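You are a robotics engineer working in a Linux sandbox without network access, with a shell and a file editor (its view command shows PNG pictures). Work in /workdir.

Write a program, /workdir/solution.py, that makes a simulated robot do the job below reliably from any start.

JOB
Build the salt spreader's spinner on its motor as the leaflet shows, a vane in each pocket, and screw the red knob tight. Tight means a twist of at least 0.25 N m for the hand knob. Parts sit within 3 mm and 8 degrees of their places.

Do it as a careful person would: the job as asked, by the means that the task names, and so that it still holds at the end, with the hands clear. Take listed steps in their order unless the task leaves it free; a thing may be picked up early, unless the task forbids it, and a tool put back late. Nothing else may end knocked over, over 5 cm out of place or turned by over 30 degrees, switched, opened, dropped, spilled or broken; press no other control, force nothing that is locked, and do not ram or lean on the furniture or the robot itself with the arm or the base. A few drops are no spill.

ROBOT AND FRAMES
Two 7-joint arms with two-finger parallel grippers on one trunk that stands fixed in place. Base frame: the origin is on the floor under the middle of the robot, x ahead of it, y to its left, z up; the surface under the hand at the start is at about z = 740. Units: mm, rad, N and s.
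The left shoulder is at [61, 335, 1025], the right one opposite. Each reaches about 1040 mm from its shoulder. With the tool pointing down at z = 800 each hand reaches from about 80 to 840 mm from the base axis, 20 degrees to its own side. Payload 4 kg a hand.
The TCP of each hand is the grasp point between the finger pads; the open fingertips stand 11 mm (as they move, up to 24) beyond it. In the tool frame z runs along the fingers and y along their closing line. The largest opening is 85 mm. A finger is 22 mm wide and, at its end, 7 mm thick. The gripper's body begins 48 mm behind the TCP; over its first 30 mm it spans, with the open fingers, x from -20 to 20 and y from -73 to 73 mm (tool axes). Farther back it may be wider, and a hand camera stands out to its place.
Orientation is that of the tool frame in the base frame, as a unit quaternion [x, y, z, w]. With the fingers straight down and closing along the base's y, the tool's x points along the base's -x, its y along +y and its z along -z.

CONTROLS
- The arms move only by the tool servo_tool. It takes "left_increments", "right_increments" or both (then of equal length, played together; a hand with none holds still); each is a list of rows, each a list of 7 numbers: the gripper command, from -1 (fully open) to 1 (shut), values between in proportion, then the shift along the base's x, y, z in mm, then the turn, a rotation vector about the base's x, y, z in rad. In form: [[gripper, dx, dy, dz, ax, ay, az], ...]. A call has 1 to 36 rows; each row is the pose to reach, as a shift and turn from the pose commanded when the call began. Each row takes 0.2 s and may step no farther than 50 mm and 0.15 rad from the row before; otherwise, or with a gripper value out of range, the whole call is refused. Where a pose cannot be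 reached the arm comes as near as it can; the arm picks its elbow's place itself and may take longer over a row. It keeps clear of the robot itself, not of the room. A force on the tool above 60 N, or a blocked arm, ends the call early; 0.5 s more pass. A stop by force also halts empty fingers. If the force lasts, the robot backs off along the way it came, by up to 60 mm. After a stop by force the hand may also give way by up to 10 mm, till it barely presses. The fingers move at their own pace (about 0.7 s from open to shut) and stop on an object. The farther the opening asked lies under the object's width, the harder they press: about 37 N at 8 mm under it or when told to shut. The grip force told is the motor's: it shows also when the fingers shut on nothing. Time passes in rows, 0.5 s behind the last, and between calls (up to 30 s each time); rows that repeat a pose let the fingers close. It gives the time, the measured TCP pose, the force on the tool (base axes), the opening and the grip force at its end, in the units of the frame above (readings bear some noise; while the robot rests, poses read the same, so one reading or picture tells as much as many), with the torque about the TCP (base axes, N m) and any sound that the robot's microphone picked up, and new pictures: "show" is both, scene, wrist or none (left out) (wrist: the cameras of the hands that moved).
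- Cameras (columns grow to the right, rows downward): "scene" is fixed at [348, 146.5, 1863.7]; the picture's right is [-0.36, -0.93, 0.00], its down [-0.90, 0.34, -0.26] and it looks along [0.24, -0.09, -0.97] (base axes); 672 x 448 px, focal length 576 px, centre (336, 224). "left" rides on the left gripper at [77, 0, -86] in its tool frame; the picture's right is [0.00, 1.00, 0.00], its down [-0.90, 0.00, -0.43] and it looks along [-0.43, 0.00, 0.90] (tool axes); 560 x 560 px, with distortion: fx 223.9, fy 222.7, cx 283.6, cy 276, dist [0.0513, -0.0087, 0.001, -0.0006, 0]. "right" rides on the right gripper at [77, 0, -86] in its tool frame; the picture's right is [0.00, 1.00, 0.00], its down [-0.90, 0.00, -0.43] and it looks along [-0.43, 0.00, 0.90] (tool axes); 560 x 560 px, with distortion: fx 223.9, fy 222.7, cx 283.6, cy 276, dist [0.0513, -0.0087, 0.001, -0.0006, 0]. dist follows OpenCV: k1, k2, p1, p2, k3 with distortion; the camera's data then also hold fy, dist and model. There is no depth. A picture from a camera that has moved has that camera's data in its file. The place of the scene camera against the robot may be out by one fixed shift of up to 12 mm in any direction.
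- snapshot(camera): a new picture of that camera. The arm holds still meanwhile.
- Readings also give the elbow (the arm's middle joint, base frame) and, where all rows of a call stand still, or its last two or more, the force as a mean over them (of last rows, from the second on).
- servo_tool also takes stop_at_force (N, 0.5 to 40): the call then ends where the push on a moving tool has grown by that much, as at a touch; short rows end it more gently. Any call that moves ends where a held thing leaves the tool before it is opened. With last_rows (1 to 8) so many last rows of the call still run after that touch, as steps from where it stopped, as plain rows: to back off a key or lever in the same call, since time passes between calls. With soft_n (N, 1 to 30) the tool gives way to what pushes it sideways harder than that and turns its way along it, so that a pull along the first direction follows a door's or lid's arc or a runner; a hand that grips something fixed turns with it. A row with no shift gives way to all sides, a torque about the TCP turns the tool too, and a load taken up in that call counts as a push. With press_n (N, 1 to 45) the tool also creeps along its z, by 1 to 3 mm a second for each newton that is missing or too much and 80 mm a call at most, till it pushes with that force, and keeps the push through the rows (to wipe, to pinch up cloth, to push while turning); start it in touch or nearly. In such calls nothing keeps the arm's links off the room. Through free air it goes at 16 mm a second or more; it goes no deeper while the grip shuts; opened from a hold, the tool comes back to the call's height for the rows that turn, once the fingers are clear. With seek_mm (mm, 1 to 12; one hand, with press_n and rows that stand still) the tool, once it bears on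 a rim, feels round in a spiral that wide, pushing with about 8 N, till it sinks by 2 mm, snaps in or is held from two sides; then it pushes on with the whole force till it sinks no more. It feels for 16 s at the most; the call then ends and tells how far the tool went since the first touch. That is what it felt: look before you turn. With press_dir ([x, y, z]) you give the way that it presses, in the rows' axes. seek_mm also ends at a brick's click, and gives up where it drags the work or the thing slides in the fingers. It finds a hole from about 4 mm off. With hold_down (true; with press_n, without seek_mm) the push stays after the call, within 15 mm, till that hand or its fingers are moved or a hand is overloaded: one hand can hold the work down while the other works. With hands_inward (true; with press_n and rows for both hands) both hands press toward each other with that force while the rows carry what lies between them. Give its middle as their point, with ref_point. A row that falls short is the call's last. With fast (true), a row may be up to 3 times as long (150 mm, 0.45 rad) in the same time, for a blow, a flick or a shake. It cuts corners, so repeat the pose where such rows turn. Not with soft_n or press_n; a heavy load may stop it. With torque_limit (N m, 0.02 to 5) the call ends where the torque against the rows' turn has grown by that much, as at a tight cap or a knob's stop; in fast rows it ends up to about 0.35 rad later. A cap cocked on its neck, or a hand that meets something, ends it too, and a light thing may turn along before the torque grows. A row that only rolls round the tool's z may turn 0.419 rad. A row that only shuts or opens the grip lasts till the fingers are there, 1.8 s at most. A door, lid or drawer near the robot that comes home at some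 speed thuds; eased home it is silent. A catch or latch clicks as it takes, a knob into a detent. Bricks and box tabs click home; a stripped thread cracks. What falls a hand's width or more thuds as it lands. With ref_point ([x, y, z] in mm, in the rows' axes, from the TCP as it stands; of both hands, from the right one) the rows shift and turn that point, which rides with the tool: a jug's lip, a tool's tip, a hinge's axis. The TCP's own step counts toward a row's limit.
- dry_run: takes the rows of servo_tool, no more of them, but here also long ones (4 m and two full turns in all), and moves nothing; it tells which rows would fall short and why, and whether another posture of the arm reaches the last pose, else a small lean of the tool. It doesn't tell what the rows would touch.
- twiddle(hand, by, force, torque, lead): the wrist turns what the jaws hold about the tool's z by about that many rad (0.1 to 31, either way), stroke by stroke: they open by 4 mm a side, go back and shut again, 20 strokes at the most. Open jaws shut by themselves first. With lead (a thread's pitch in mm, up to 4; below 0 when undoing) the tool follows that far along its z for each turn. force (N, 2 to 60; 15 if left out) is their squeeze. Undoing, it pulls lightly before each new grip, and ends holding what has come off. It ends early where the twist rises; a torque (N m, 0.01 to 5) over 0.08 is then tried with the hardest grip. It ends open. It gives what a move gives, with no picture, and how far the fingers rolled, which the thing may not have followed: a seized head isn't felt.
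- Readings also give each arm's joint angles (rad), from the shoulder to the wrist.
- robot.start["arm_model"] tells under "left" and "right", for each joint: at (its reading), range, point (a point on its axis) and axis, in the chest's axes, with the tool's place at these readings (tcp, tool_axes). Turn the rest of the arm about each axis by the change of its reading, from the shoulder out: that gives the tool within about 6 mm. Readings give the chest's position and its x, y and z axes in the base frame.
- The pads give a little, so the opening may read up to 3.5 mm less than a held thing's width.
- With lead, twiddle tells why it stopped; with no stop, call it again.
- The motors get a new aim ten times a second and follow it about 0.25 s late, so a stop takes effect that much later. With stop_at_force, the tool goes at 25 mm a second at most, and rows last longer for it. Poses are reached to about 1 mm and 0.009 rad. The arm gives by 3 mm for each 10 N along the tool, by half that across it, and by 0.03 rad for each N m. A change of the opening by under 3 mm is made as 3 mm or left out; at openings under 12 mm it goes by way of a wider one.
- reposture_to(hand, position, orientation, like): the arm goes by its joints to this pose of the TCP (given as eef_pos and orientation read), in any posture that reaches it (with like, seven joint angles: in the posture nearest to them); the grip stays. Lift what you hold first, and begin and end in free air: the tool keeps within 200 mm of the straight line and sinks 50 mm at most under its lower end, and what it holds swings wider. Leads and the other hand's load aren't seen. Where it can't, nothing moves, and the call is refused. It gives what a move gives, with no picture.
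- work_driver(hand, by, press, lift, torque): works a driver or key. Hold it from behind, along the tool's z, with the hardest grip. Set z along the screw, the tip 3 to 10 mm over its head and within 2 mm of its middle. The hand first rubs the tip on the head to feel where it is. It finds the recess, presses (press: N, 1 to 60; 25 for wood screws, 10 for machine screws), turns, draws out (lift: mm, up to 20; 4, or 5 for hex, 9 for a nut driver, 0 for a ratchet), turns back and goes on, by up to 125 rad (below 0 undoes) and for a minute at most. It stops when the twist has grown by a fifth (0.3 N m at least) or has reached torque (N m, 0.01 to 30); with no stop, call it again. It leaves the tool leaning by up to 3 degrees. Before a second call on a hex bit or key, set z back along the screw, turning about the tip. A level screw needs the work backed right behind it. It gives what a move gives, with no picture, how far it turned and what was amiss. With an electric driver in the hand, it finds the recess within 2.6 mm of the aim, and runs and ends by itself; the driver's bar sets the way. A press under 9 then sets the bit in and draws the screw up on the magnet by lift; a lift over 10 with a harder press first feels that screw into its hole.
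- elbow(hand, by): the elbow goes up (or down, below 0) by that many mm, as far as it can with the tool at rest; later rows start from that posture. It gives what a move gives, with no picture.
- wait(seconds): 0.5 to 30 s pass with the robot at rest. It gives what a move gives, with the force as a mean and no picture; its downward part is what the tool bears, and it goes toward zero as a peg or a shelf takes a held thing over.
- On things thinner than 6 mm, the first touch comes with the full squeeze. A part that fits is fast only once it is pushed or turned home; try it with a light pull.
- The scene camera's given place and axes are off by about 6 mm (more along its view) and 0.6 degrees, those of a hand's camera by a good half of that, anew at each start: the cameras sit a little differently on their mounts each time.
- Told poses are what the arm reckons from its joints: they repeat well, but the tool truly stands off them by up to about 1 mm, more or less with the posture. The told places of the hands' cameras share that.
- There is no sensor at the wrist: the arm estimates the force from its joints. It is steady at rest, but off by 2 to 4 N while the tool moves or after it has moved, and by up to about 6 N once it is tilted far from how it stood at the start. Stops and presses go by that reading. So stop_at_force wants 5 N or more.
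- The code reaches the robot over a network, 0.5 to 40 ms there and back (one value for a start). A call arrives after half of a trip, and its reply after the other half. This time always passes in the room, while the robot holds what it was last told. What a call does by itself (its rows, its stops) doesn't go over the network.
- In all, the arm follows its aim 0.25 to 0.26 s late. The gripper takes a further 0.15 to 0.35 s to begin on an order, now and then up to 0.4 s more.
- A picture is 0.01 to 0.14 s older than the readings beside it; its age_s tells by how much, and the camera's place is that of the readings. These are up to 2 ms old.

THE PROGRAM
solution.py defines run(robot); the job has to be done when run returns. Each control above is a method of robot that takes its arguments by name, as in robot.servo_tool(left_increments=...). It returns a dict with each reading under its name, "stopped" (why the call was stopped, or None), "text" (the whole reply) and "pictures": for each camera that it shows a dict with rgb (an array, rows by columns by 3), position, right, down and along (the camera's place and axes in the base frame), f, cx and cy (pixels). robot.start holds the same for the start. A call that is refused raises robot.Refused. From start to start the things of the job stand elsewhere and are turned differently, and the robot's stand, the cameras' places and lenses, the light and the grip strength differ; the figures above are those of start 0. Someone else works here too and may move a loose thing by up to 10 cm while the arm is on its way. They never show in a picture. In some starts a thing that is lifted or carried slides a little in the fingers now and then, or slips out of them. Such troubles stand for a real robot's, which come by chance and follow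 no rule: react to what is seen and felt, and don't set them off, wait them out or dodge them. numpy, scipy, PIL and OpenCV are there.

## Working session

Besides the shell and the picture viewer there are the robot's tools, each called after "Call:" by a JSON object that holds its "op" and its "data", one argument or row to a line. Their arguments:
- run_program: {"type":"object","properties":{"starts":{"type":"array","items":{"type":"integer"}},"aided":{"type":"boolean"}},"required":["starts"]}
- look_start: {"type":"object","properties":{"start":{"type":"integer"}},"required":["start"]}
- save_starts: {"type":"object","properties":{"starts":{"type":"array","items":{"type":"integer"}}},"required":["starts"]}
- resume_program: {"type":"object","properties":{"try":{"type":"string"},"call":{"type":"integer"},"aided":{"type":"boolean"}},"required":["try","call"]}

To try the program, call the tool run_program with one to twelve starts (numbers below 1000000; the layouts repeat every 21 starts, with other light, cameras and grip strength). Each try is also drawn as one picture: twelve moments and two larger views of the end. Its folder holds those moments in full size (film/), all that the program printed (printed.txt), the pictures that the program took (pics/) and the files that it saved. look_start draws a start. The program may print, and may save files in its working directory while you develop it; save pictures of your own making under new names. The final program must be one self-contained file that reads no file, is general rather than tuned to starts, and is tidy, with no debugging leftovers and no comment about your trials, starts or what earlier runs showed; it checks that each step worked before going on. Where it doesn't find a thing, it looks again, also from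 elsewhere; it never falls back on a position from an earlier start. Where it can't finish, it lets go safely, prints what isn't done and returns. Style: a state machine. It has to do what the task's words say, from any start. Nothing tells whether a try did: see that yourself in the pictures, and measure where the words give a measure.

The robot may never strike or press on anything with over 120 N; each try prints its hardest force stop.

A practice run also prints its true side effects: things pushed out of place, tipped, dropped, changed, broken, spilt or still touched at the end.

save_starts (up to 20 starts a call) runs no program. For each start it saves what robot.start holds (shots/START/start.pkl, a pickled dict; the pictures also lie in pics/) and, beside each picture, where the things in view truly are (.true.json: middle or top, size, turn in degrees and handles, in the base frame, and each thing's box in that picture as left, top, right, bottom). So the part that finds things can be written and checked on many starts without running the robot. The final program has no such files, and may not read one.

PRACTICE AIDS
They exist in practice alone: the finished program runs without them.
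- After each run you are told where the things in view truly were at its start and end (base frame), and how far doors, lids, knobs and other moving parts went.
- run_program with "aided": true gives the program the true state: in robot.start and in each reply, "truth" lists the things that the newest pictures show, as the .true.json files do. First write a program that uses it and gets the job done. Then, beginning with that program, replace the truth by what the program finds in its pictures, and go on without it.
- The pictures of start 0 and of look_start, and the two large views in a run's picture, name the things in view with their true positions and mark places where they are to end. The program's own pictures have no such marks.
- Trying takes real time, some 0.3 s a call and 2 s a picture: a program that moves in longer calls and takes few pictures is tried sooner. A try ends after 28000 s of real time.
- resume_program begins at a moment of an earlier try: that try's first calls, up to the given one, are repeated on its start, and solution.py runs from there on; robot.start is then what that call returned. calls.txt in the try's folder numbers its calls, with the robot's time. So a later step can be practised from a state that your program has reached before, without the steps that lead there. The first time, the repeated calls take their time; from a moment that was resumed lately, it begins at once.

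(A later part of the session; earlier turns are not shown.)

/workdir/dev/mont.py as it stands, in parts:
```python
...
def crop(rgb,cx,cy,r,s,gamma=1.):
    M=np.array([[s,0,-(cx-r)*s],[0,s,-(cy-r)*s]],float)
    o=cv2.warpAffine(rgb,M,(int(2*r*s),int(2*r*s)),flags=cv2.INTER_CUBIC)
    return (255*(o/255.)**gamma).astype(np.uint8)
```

View /workdir/pics/ends_044.png

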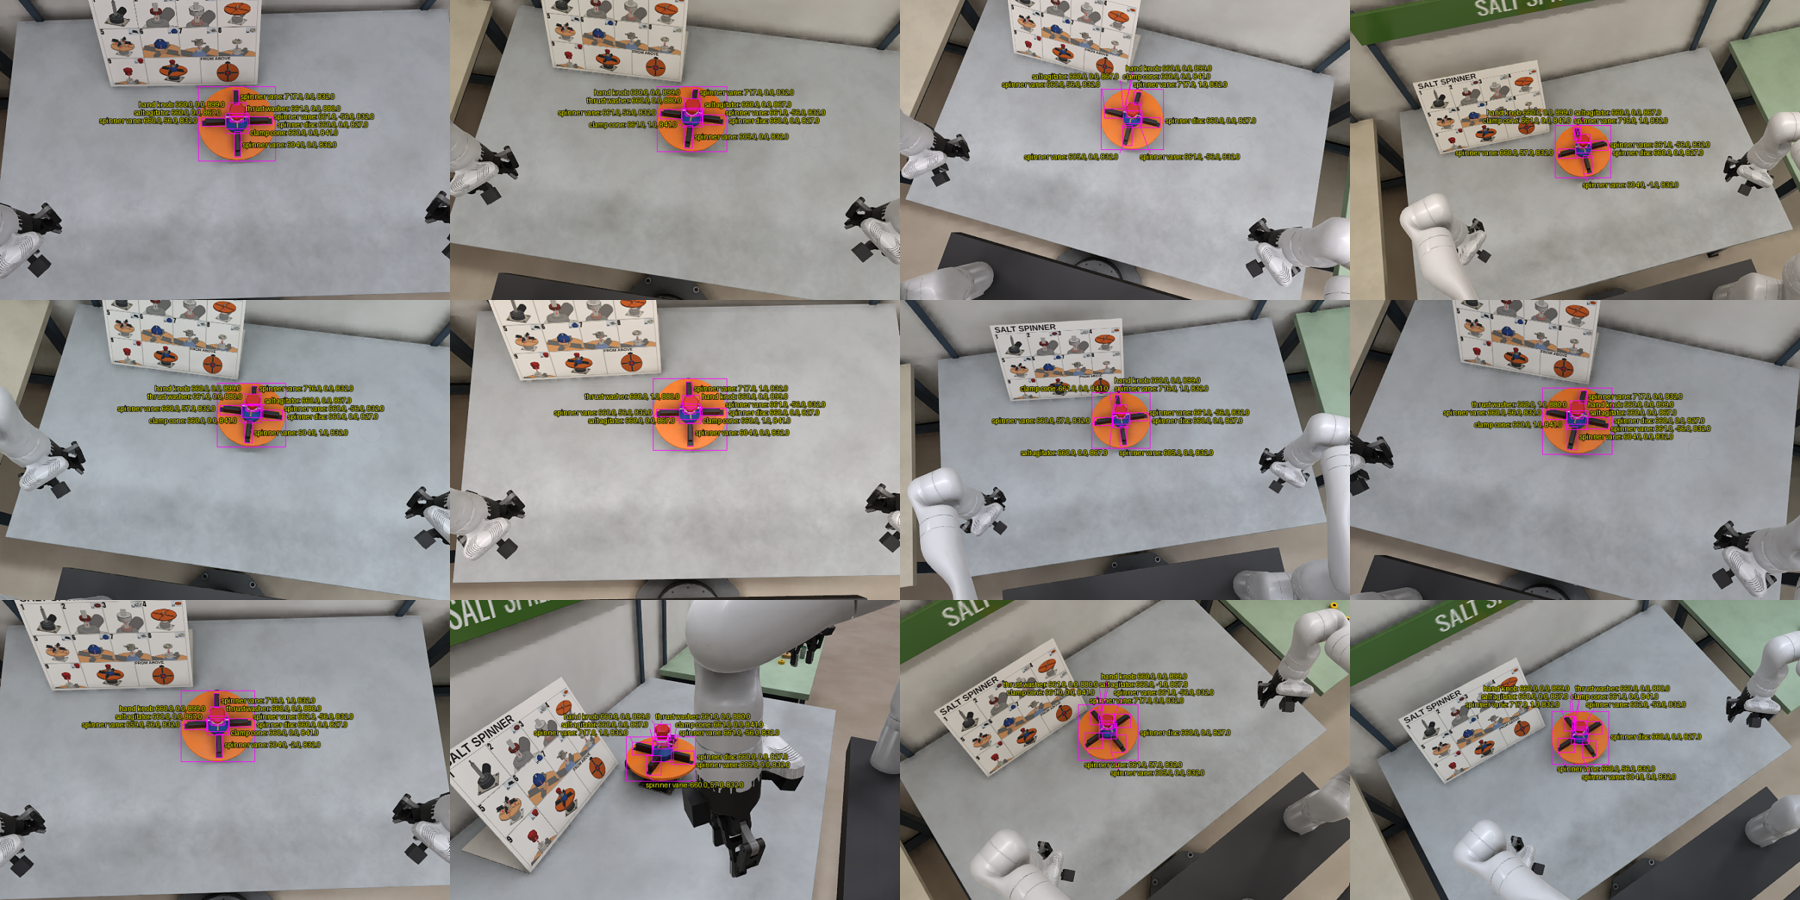

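Call:
{"op": "run_program", "data": {
  "starts": [141,142,143,144,145,146,147,148,149,150,151,152]
}}

```text
start 141: the program ran to its end; ended at 775 s after 294 calls; force stops 0; side effects: none; picture: runs/045_start141/film.png
truly, at the start (base frame, mm): shaft seal middle [593.0, -165.0, 745.0], turned -91.0 degrees; drive hub middle [465.0, -138.0, 750.0], turned -66.0 degrees; spinner disc middle [581.0, 289.0, 752.0], turned -59.0 degrees; spinner vane middle [709.0, -92.0, 754.0], turned 31.0 degrees; spinner vane middle [684.0, -184.0, 754.0], turned 4.0 degrees; spinner vane middle [567.0, -225.0, 754.0], turned 28.0 degrees; spinner vane middle [768.0, -359.0, 754.0], turned -19.0 degrees; clamp cone middle [448.0, -251.0, 757.0], turned -120.0 degrees; salt agitator middle [773.0, -163.0, 749.0], turned -94.0 degrees; thrust washer middle [672.0, -340.0, 744.0], turned -102.0 degrees; hand knob middle [580.0, 32.0, 755.0], turned -88.0 degrees
truly, at the end (base frame, mm): spinner disc middle [660.0, 0.0, 827.0], turned -90.0 degrees; spinner vane middle [661.0, -56.0, 832.0], turned 90.0 degrees; spinner vane middle [661.0, 57.0, 832.0], turned 90.0 degrees; spinner vane middle [717.0, 1.0, 832.0], turned 0.0 degrees; spinner vane middle [605.0, 0.0, 832.0], turned 0.0 degrees; clamp cone middle [660.0, 1.0, 841.0], turned -165.0 degrees; salt agitator middle [660.0, 0.0, 867.0], turned -92.0 degrees; thrust washer middle [660.0, 1.0, 880.0], turned -103.0 degrees; hand knob middle [660.0, 0.0, 899.0], turned 145.0 degrees
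The spinner is built and its knob is tight.

start 142: the program ran to its end; ended at 1001 s after 422 calls; force stops 0; side effects: none; picture: runs/045_start142/film.png
truly, at the start (base frame, mm): shaft seal middle [544.0, -171.0, 745.0], turned -97.0 degrees; drive hub middle [438.0, -166.0, 750.0], turned -89.0 degrees; spinner disc middle [560.0, 276.0, 752.0], turned -72.0 degrees; spinner vane middle [541.0, -37.0, 754.0], turned 2.0 degrees; spinner vane middle [619.0, -125.0, 754.0], turned -31.0 degrees; spinner vane middle [625.0, -279.0, 754.0], turned -5.0 degrees; spinner vane middle [613.0, -334.0, 754.0], turned 29.0 degrees; clamp cone middle [484.0, -253.0, 757.0], turned -86.0 degrees; salt agitator middle [745.0, -147.0, 749.0], turned -84.0 degrees; thrust washer middle [794.0, -256.0, 744.0], turned -74.0 degrees; hand knob middle [592.0, 75.0, 755.0], turned -122.0 degrees
truly, at the end (base frame, mm): spinner disc middle [660.0, 0.0, 827.0], turned -90.0 degrees; spinner vane middle [716.0, 0.0, 832.0], turned 1.0 degrees; spinner vane middle [661.0, -56.0, 832.0], turned 90.0 degrees; spinner vane middle [660.0, 56.0, 832.0], turned 91.0 degrees; spinner vane middle [605.0, 0.0, 832.0], turned 1.0 degrees; clamp cone middle [660.0, -1.0, 841.0], turned -114.0 degrees; salt agitator middle [660.0, 0.0, 867.0], turned -3.0 degrees; thrust washer middle [660.0, -1.0, 880.0], turned -74.0 degrees; hand knob middle [660.0, 0.0, 899.0], turned 104.0 degrees
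GRASP: the seal is not between the fingers
CARRY: the right hand did not get through: stopped in row 13 (right hand): the held thing left the tool; the commanded pose is now the measured one
GRASP: the right hand did not get through: stopped in row 6 (right hand): the held thing left the tool; the commanded pose is now the measured one
SLIDE_ON: the agitator does not go on
CARRY: the agitator can't be set down as it is held
CARRY: the agitator can't be set down as it is held
CARRY: the agitator can't be set down as it is held
The spinner is built and its knob is tight.

start 143: the program ran to its end; ended at 888 s after 350 calls; force stops 0; side effects: none; picture: runs/045_start143/film.png
truly, at the start (base frame, mm): shaft seal middle [448.0, -80.0, 745.0], turned -104.0 degrees; drive hub middle [460.0, -161.0, 750.0], turned -88.0 degrees; spinner disc middle [576.0, 293.0, 752.0], turned -52.0 degrees; spinner vane middle [720.0, -154.0, 754.0], turned 2.0 degrees; spinner vane middle [628.0, -208.0, 754.0], turned -7.0 degrees; spinner vane middle [654.0, -255.0, 754.0], turned -10.0 degrees; spinner vane middle [551.0, -327.0, 754.0], turned 20.0 degrees; clamp cone middle [676.0, -385.0, 757.0], turned -89.0 degrees; salt agitator middle [678.0, -87.0, 749.0], turned -93.0 degrees; thrust washer middle [820.0, -255.0, 744.0], turned -122.0 degrees; hand knob middle [539.0, 16.0, 755.0], turned -101.0 degrees
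truly, at the end (base frame, mm): spinner disc middle [660.0, 0.0, 827.0], turned 1.0 degrees; spinner vane middle [717.0, 1.0, 832.0], turned 1.0 degrees; spinner vane middle [604.0, -1.0, 832.0], turned 1.0 degrees; spinner vane middle [662.0, -56.0, 832.0], turned 91.0 degrees; spinner vane middle [660.0, 56.0, 832.0], turned 92.0 degrees; clamp cone middle [660.0, 1.0, 841.0], turned -89.0 degrees; salt agitator middle [660.0, 0.0, 867.0], turned -88.0 degrees; thrust washer middle [660.0, 1.0, 880.0], turned -122.0 degrees; hand knob middle [660.0, 0.0, 899.0], turned 50.0 degrees
GRASP: the disc is not between the fingers
The spinner is built and its knob is tight.

start 144: the program ran to its end; ended at 827 s after 312 calls; force stops 0; side effects: none; picture: runs/045_start144/film.png
truly, at the start (base frame, mm): shaft seal middle [615.0, -135.0, 745.0], turned -78.0 degrees; drive hub middle [460.0, -229.0, 750.0], turned -97.0 degrees; spinner disc middle [613.0, 310.0, 752.0], turned -87.0 degrees; spinner vane middle [708.0, -177.0, 754.0], turned -9.0 degrees; spinner vane middle [780.0, -244.0, 754.0], turned -21.0 degrees; spinner vane middle [602.0, -249.0, 754.0], turned 2.0 degrees; spinner vane middle [751.0, -363.0, 754.0], turned 13.0 degrees; clamp cone middle [524.0, -357.0, 757.0], turned -122.0 degrees; salt agitator middle [742.0, -105.0, 749.0], turned -64.0 degrees; thrust washer middle [712.0, -298.0, 744.0], turned -80.0 degrees; hand knob middle [508.0, 23.0, 755.0], turned -117.0 degrees
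truly, at the end (base frame, mm): spinner disc middle [660.0, -1.0, 827.0], turned -91.0 degrees; spinner vane middle [661.0, 55.0, 832.0], turned 90.0 degrees; spinner vane middle [605.0, 1.0, 832.0], turned -1.0 degrees; spinner vane middle [660.0, -56.0, 832.0], turned 89.0 degrees; spinner vane middle [716.0, -1.0, 832.0], turned 0.0 degrees; clamp cone middle [660.0, 0.0, 841.0], turned -137.0 degrees; salt agitator middle [660.0, 0.0, 867.0], turned -90.0 degrees; thrust washer middle [660.0, 0.0, 880.0], turned -79.0 degrees; hand knob middle [660.0, 0.0, 899.0], turned 145.0 degrees
The hub is not where it was.
The hub is not where it was.
The spinner is built and its knob is tight.

start 145: the program ran to its end; ended at 737 s after 287 calls; force stops 0; side effects: none; picture: runs/045_start145/film.png
truly, at the start (base frame, mm): shaft seal middle [461.0, -106.0, 745.0], turned -54.0 degrees; drive hub middle [482.0, -225.0, 750.0], turned -56.0 degrees; spinner disc middle [620.0, 301.0, 752.0], turned -77.0 degrees; spinner vane middle [541.0, -83.0, 754.0], turned -21.0 degrees; spinner vane middle [607.0, -207.0, 754.0], turned -3.0 degrees; spinner vane middle [647.0, -154.0, 754.0], turned -1.0 degrees; spinner vane middle [725.0, -364.0, 754.0], turned -29.0 degrees; clamp cone middle [488.0, -345.0, 757.0], turned -102.0 degrees; salt agitator middle [741.0, -113.0, 749.0], turned -88.0 degrees; thrust washer middle [862.0, -289.0, 744.0], turned -88.0 degrees; hand knob middle [512.0, 77.0, 755.0], turned -120.0 degrees
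truly, at the end (base frame, mm): spinner disc middle [660.0, 0.0, 827.0], turned -90.0 degrees; spinner vane middle [661.0, -56.0, 832.0], turned 90.0 degrees; spinner vane middle [717.0, 1.0, 832.0], turned 0.0 degrees; spinner vane middle [604.0, 0.0, 832.0], turned 0.0 degrees; spinner vane middle [661.0, 57.0, 832.0], turned 90.0 degrees; clamp cone middle [661.0, 0.0, 841.0], turned -133.0 degrees; salt agitator middle [660.0, 0.0, 867.0], turned -92.0 degrees; thrust washer middle [661.0, 0.0, 880.0], turned -73.0 degrees; hand knob middle [660.0, 0.0, 899.0], turned -145.0 degrees
The spinner is built and its knob is tight.

start 146: the program ran to its end; ended at 739 s after 287 calls; force stops 0; side effects: none; picture: runs/045_start146/film.png
truly, at the start (base frame, mm): shaft seal middle [494.0, -44.0, 745.0], turned -65.0 degrees; drive hub middle [424.0, -132.0, 750.0], turned -94.0 degrees; spinner disc middle [629.0, 318.0, 752.0], turned -66.0 degrees; spinner vane middle [750.0, -172.0, 754.0], turned 14.0 degrees; spinner vane middle [701.0, -216.0, 754.0], turned 0.0 degrees; spinner vane middle [573.0, -222.0, 754.0], turned 5.0 degrees; spinner vane middle [741.0, -365.0, 754.0], turned 3.0 degrees; clamp cone middle [609.0, -379.0, 757.0], turned -116.0 degrees; salt agitator middle [654.0, -94.0, 749.0], turned -59.0 degrees; thrust washer middle [619.0, -177.0, 744.0], turned -84.0 degrees; hand knob middle [481.0, 38.0, 755.0], turned -85.0 degrees
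truly, at the end (base frame, mm): spinner disc middle [660.0, 0.0, 827.0], turned -89.0 degrees; spinner vane middle [716.0, 1.0, 832.0], turned 1.0 degrees; spinner vane middle [661.0, -56.0, 832.0], turned 90.0 degrees; spinner vane middle [604.0, -1.0, 832.0], turned 1.0 degrees; spinner vane middle [659.0, 56.0, 832.0], turned 91.0 degrees; clamp cone middle [661.0, 0.0, 841.0], turned -115.0 degrees; salt agitator middle [660.0, 0.0, 867.0], turned -88.0 degrees; thrust washer middle [661.0, 0.0, 880.0], turned -99.0 degrees; hand knob middle [660.0, 0.0, 899.0], turned -148.0 degrees
The cone is not where it was.
The spinner is built and its knob is tight.

start 147: the program ran to its end; ended at 797 s after 322 calls; force stops 0; side effects: none; picture: runs/045_start147/film.png
truly, at the start (base frame, mm): shaft seal middle [540.0, -212.0, 745.0], turned -90.0 degrees; drive hub middle [450.0, -138.0, 750.0], turned -112.0 degrees; spinner disc middle [619.0, 302.0, 752.0], turned -44.0 degrees; spinner vane middle [722.0, -110.0, 754.0], turned 28.0 degrees; spinner vane middle [769.0, -190.0, 754.0], turned -25.0 degrees; spinner vane middle [646.0, -241.0, 754.0], turned 20.0 degrees; spinner vane middle [716.0, -359.0, 754.0], turned 0.0 degrees; clamp cone middle [505.0, -331.0, 757.0], turned -76.0 degrees; salt agitator middle [629.0, -92.0, 749.0], turned -54.0 degrees; thrust washer middle [766.0, -266.0, 744.0], turned -81.0 degrees; hand knob middle [459.0, 15.0, 755.0], turned -121.0 degrees
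truly, at the end (base frame, mm): spinner disc middle [660.0, 0.0, 827.0], turned 0.0 degrees; spinner vane middle [605.0, 1.0, 832.0], turned 180.0 degrees; spinner vane middle [660.0, -56.0, 832.0], turned 89.0 degrees; spinner vane middle [717.0, 0.0, 832.0], turned 0.0 degrees; spinner vane middle [661.0, 57.0, 832.0], turned 90.0 degrees; clamp cone middle [660.0, -1.0, 841.0], turned -92.0 degrees; salt agitator middle [660.0, 0.0, 867.0], turned 91.0 degrees; thrust washer middle [660.0, -1.0, 880.0], turned -82.0 degrees; hand knob middle [660.0, 0.0, 899.0], turned 119.0 degrees
GRASP: no room to take the agitator this way
The spinner is built and its knob is tight.

start 148: the program ran to its end; ended at 814 s after 325 calls; force stops 0; side effects: none; picture: runs/045_start148/film.png
truly, at the start (base frame, mm): shaft seal middle [587.0, -216.0, 745.0], turned -75.0 degrees; drive hub middle [464.0, -206.0, 750.0], turned -112.0 degrees; spinner disc middle [550.0, 256.0, 752.0], turned -90.0 degrees; spinner vane middle [553.0, -76.0, 754.0], turned -6.0 degrees; spinner vane middle [622.0, -163.0, 754.0], turned 1.0 degrees; spinner vane middle [700.0, -241.0, 754.0], turned 20.0 degrees; spinner vane middle [596.0, -327.0, 754.0], turned -8.0 degrees; clamp cone middle [440.0, -290.0, 757.0], turned -78.0 degrees; salt agitator middle [753.0, -153.0, 749.0], turned -66.0 degrees; thrust washer middle [825.0, -244.0, 744.0], turned -86.0 degrees; hand knob middle [473.0, 47.0, 755.0], turned -67.0 degrees
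truly, at the end (base frame, mm): spinner disc middle [660.0, 0.0, 827.0], turned -90.0 degrees; spinner vane middle [661.0, -56.0, 832.0], turned 90.0 degrees; spinner vane middle [717.0, 0.0, 832.0], turned 0.0 degrees; spinner vane middle [661.0, 57.0, 832.0], turned 91.0 degrees; spinner vane middle [605.0, 1.0, 832.0], turned 0.0 degrees; clamp cone middle [661.0, 1.0, 841.0], turned -154.0 degrees; salt agitator middle [660.0, 0.0, 867.0], turned -92.0 degrees; thrust washer middle [660.0, 0.0, 880.0], turned -87.0 degrees; hand knob middle [660.0, 0.0, 899.0], turned -88.0 degrees
CHECK: the vane does not sit
GRASP: the right hand did not get through: stopped in row 6 (right hand): the held thing left the tool; the commanded pose is now the measured one
The spinner is built and its knob is tight.

start 149: the program ran to its end; ended at 776 s after 308 calls; force stops 0; side effects: none; picture: runs/045_start149/film.png
truly, at the start (base frame, mm): shaft seal middle [566.0, -213.0, 745.0], turned -76.0 degrees; drive hub middle [450.0, -115.0, 750.0], turned -51.0 degrees; spinner disc middle [624.0, 315.0, 752.0], turned -57.0 degrees; spinner vane middle [711.0, -89.0, 754.0], turned 30.0 degrees; spinner vane middle [648.0, -217.0, 754.0], turned -21.0 degrees; spinner vane middle [749.0, -137.0, 754.0], turned 4.0 degrees; spinner vane middle [601.0, -332.0, 754.0], turned 19.0 degrees; clamp cone middle [489.0, -300.0, 757.0], turned -67.0 degrees; salt agitator middle [764.0, -227.0, 749.0], turned -48.0 degrees; thrust washer middle [877.0, -272.0, 744.0], turned -94.0 degrees; hand knob middle [581.0, -1.0, 755.0], turned -91.0 degrees
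truly, at the end (base frame, mm): spinner disc middle [660.0, 0.0, 827.0], turned -91.0 degrees; spinner vane middle [659.0, -56.0, 832.0], turned -91.0 degrees; spinner vane middle [604.0, 1.0, 832.0], turned -1.0 degrees; spinner vane middle [716.0, -1.0, 832.0], turned -1.0 degrees; spinner vane middle [661.0, 56.0, 832.0], turned 89.0 degrees; clamp cone middle [660.0, 1.0, 841.0], turned -97.0 degrees; salt agitator middle [660.0, 0.0, 867.0], turned 1.0 degrees; thrust washer middle [659.0, 0.0, 880.0], turned -78.0 degrees; hand knob middle [660.0, 0.0, 899.0], turned -90.0 degrees
The spinner is built and its knob is tight.

start 150: the program ran to its end; ended at 725 s after 282 calls; force stops 0; side effects: none; picture: runs/045_start150/film.png
truly, at the start (base frame, mm): shaft seal middle [573.0, -167.0, 745.0], turned -98.0 degrees; drive hub middle [426.0, -163.0, 750.0], turned -50.0 degrees; spinner disc middle [596.0, 310.0, 752.0], turned -61.0 degrees; spinner vane middle [676.0, -139.0, 754.0], turned -15.0 degrees; spinner vane middle [666.0, -202.0, 754.0], turned -6.0 degrees; spinner vane middle [744.0, -244.0, 754.0], turned 1.0 degrees; spinner vane middle [646.0, -297.0, 754.0], turned -12.0 degrees; clamp cone middle [532.0, -246.0, 757.0], turned -116.0 degrees; salt agitator middle [761.0, -150.0, 749.0], turned -81.0 degrees; thrust washer middle [735.0, -349.0, 744.0], turned -115.0 degrees; hand knob middle [494.0, 71.0, 755.0], turned -100.0 degrees
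truly, at the end (base frame, mm): spinner disc middle [660.0, 0.0, 827.0], turned -90.0 degrees; spinner vane middle [660.0, -56.0, 832.0], turned -90.0 degrees; spinner vane middle [660.0, 57.0, 832.0], turned 89.0 degrees; spinner vane middle [717.0, 0.0, 832.0], turned 0.0 degrees; spinner vane middle [604.0, 1.0, 832.0], turned 0.0 degrees; clamp cone middle [660.0, 0.0, 841.0], turned -131.0 degrees; salt agitator middle [660.0, 0.0, 867.0], turned -92.0 degrees; thrust washer middle [660.0, 0.0, 880.0], turned -115.0 degrees; hand knob middle [660.0, 0.0, 899.0], turned -152.0 degrees
The spinner is built and its knob is tight.

start 151: the program ran to its end; ended at 891 s after 353 calls; force stops 0; side effects: none; picture: runs/045_start151/film.png
truly, at the start (base frame, mm): shaft seal middle [476.0, -28.0, 745.0], turned -119.0 degrees; drive hub middle [561.0, -227.0, 750.0], turned -65.0 degrees; spinner disc middle [579.0, 303.0, 752.0], turned -70.0 degrees; spinner vane middle [564.0, -38.0, 754.0], turned -1.0 degrees; spinner vane middle [772.0, -241.0, 754.0], turned -18.0 degrees; spinner vane middle [659.0, -184.0, 754.0], turned 28.0 degrees; spinner vane middle [593.0, -288.0, 754.0], turned -3.0 degrees; clamp cone middle [556.0, -370.0, 757.0], turned -59.0 degrees; salt agitator middle [652.0, -88.0, 749.0], turned -94.0 degrees; thrust washer middle [693.0, -273.0, 744.0], turned -85.0 degrees; hand knob middle [545.0, 97.0, 755.0], turned -54.0 degrees
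truly, at the end (base frame, mm): shaft seal middle [660.0, -1.0, 790.0], turned 151.0 degrees; drive hub middle [660.0, 0.0, 805.0], turned -90.0 degrees; spinner disc middle [660.0, 0.0, 827.0], turned -90.0 degrees; spinner vane middle [660.0, -56.0, 832.0], turned 89.0 degrees; spinner vane middle [604.0, 1.0, 832.0], turned -1.0 degrees; spinner vane middle [716.0, 0.0, 832.0], turned -1.0 degrees; spinner vane middle [661.0, 56.0, 832.0], turned 90.0 degrees; clamp cone middle [660.0, 0.0, 841.0], turned -59.0 degrees; salt agitator middle [660.0, 0.0, 867.0], turned -92.0 degrees; thrust washer middle [661.0, 0.0, 880.0], turned -85.0 degrees; hand knob middle [660.0, 0.0, 899.0], turned 179.0 degrees
The vane is not where it was.
GRASP: the knob is not between the fingers
GRASP: the knob is not between the fingers
The spinner is built and its knob is tight.

start 152: the program ran to its end; ended at 751 s after 288 calls; force stops 0; side effects: none; picture: runs/045_start152/film.png
truly, at the start (base frame, mm): shaft seal middle [477.0, -95.0, 745.0], turned -90.0 degrees; drive hub middle [462.0, -212.0, 750.0], turned -58.0 degrees; spinner disc middle [589.0, 273.0, 752.0], turned -95.0 degrees; spinner vane middle [548.0, -40.0, 754.0], turned 20.0 degrees; spinner vane middle [767.0, -242.0, 754.0], turned 20.0 degrees; spinner vane middle [617.0, -279.0, 754.0], turned 1.0 degrees; spinner vane middle [612.0, -219.0, 754.0], turned 13.0 degrees; clamp cone middle [607.0, -396.0, 757.0], turned -85.0 degrees; salt agitator middle [735.0, -137.0, 749.0], turned -82.0 degrees; thrust washer middle [849.0, -312.0, 744.0], turned -91.0 degrees; hand knob middle [509.0, 36.0, 755.0], turned -119.0 degrees
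truly, at the end (base frame, mm): spinner disc middle [660.0, 0.0, 827.0], turned -89.0 degrees; spinner vane middle [661.0, -57.0, 832.0], turned 90.0 degrees; spinner vane middle [717.0, 0.0, 832.0], turned 0.0 degrees; spinner vane middle [604.0, -1.0, 832.0], turned 0.0 degrees; spinner vane middle [660.0, 56.0, 832.0], turned 91.0 degrees; clamp cone middle [660.0, 0.0, 841.0], turned -85.0 degrees; salt agitator middle [660.0, -1.0, 867.0], turned -90.0 degrees; thrust washer middle [659.0, -1.0, 880.0], turned -76.0 degrees; hand knob middle [660.0, 0.0, 899.0], turned 151.0 degrees
The spinner is built and its knob is tight.
```

```bash
cd /workdir; md5sum solution.py runs/044_start129/solution.py runs/045_start152/solution.py; for s in runs/044_start* runs/045_start*; do n=$(grep -c "left the tool" $s/printed.txt); [ $n -gt 0 ] && echo "$s slips $n"; done; cat runs/04[45]_start*/printed.txt | cut -c1-70 | sort | uniq -c | sort -rn; python - <<'E'
from PIL import Image
ims=[Image.open(f'/workdir/runs/045_start{s}/film.png').crop((20,600,620,1000)).resize((450,300)) for s in range(141,153)]
M=Image.new('RGB',(450*4,900))
for i,im in enumerate(ims): M.paste(im,(450*(i%4),300*(i//4)))
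M.save('/workdir/pics/ends_045.png')
E
```

```text
45377952f6ecb8a96902c6b74301e898  solution.py
45377952f6ecb8a96902c6b74301e898  runs/044_start129/solution.py
45377952f6ecb8a96902c6b74301e898  runs/045_start152/solution.py
runs/044_start131 slips 1
runs/044_start134 slips 2
runs/045_start142 slips 2
runs/045_start148 slips 1
     24 The spinner is built and its knob is tight.
      3 CARRY: the agitator can't be set down as it is held
      2 The hub is not where it was.
      2 GRASP: the vane is not between the fingers
      2 GRASP: the right hand did not get through: stopped in row 6 (right han
      2 GRASP: the knob is not between the fingers
      2 GRASP: no room to take the agitator this way
      1 The vane is not where it was.
      1 The cone is not where it was.
      1 SLIDE_ON: the agitator does not go on
      1 GRASP: the seal is not between the fingers
      1 GRASP: the right hand did not get through: stopped in row 5 (right han
      1 GRASP: the left hand did not get through: stopped in row 6 (left hand)
      1 GRASP: the disc is not between the fingers
      1 CHECK: the vane does not sit
      1 CHECK: the seal does not sit
      1 CARRY: the right hand did not get through: stopped in row 13 (right ha
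      1 CARRY: the right hand did not get through: stopped in row 11 (right ha
```

View /workdir/pics/ends_045.png

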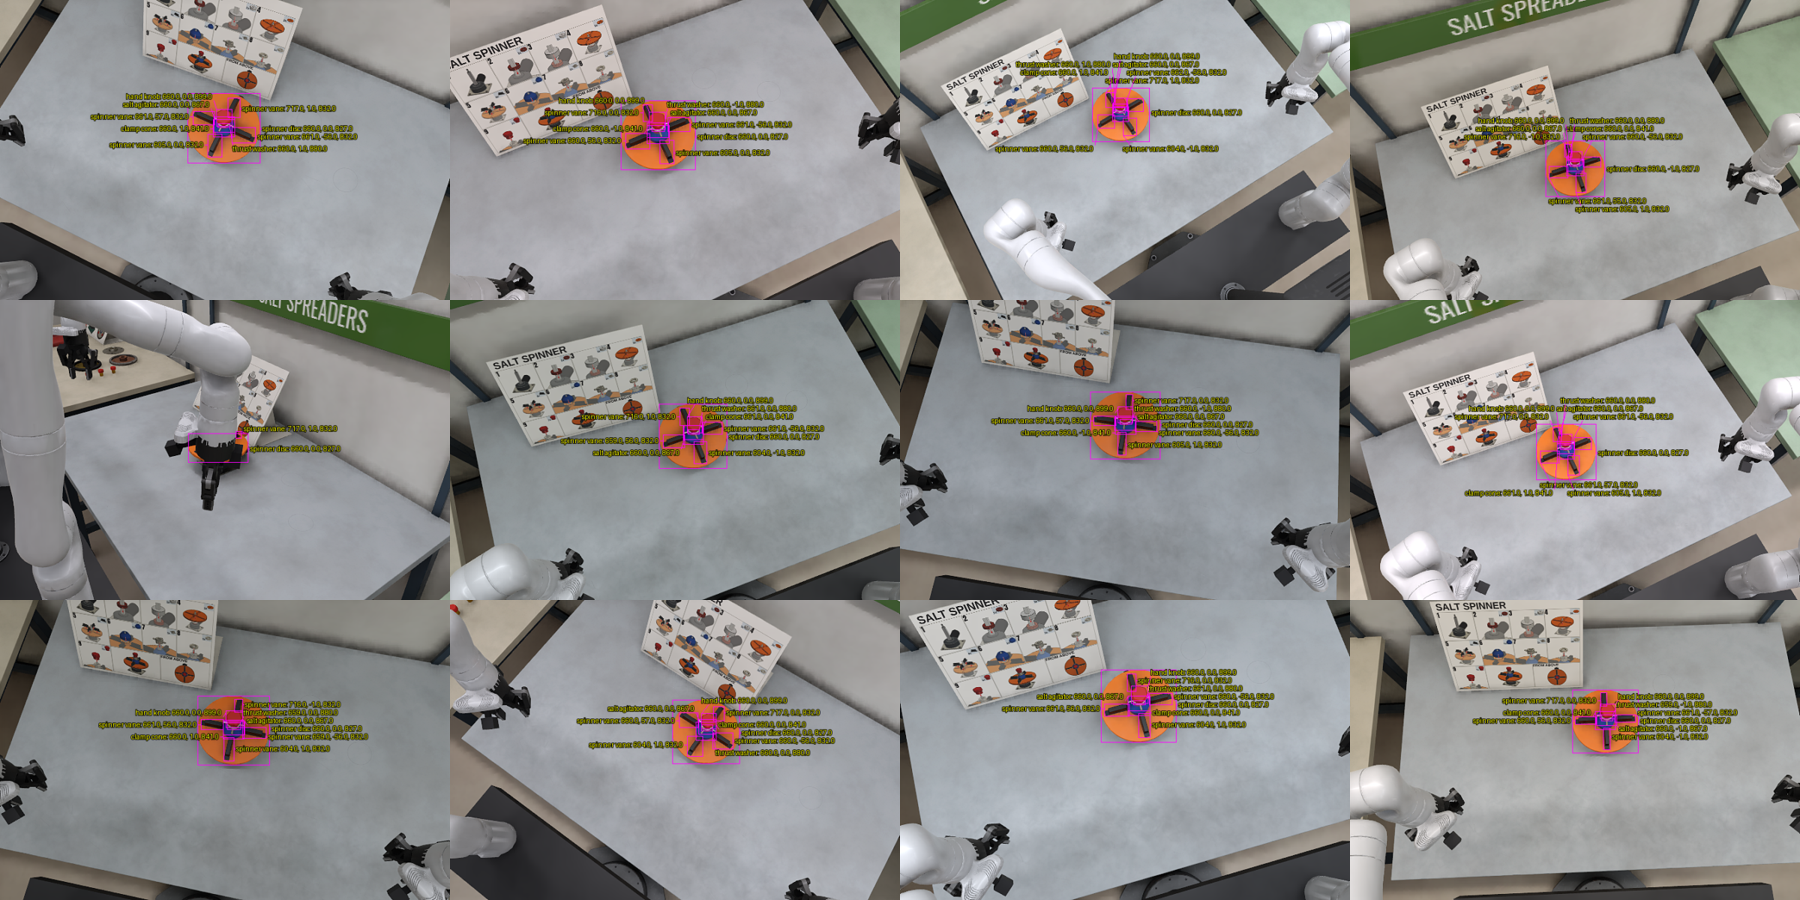

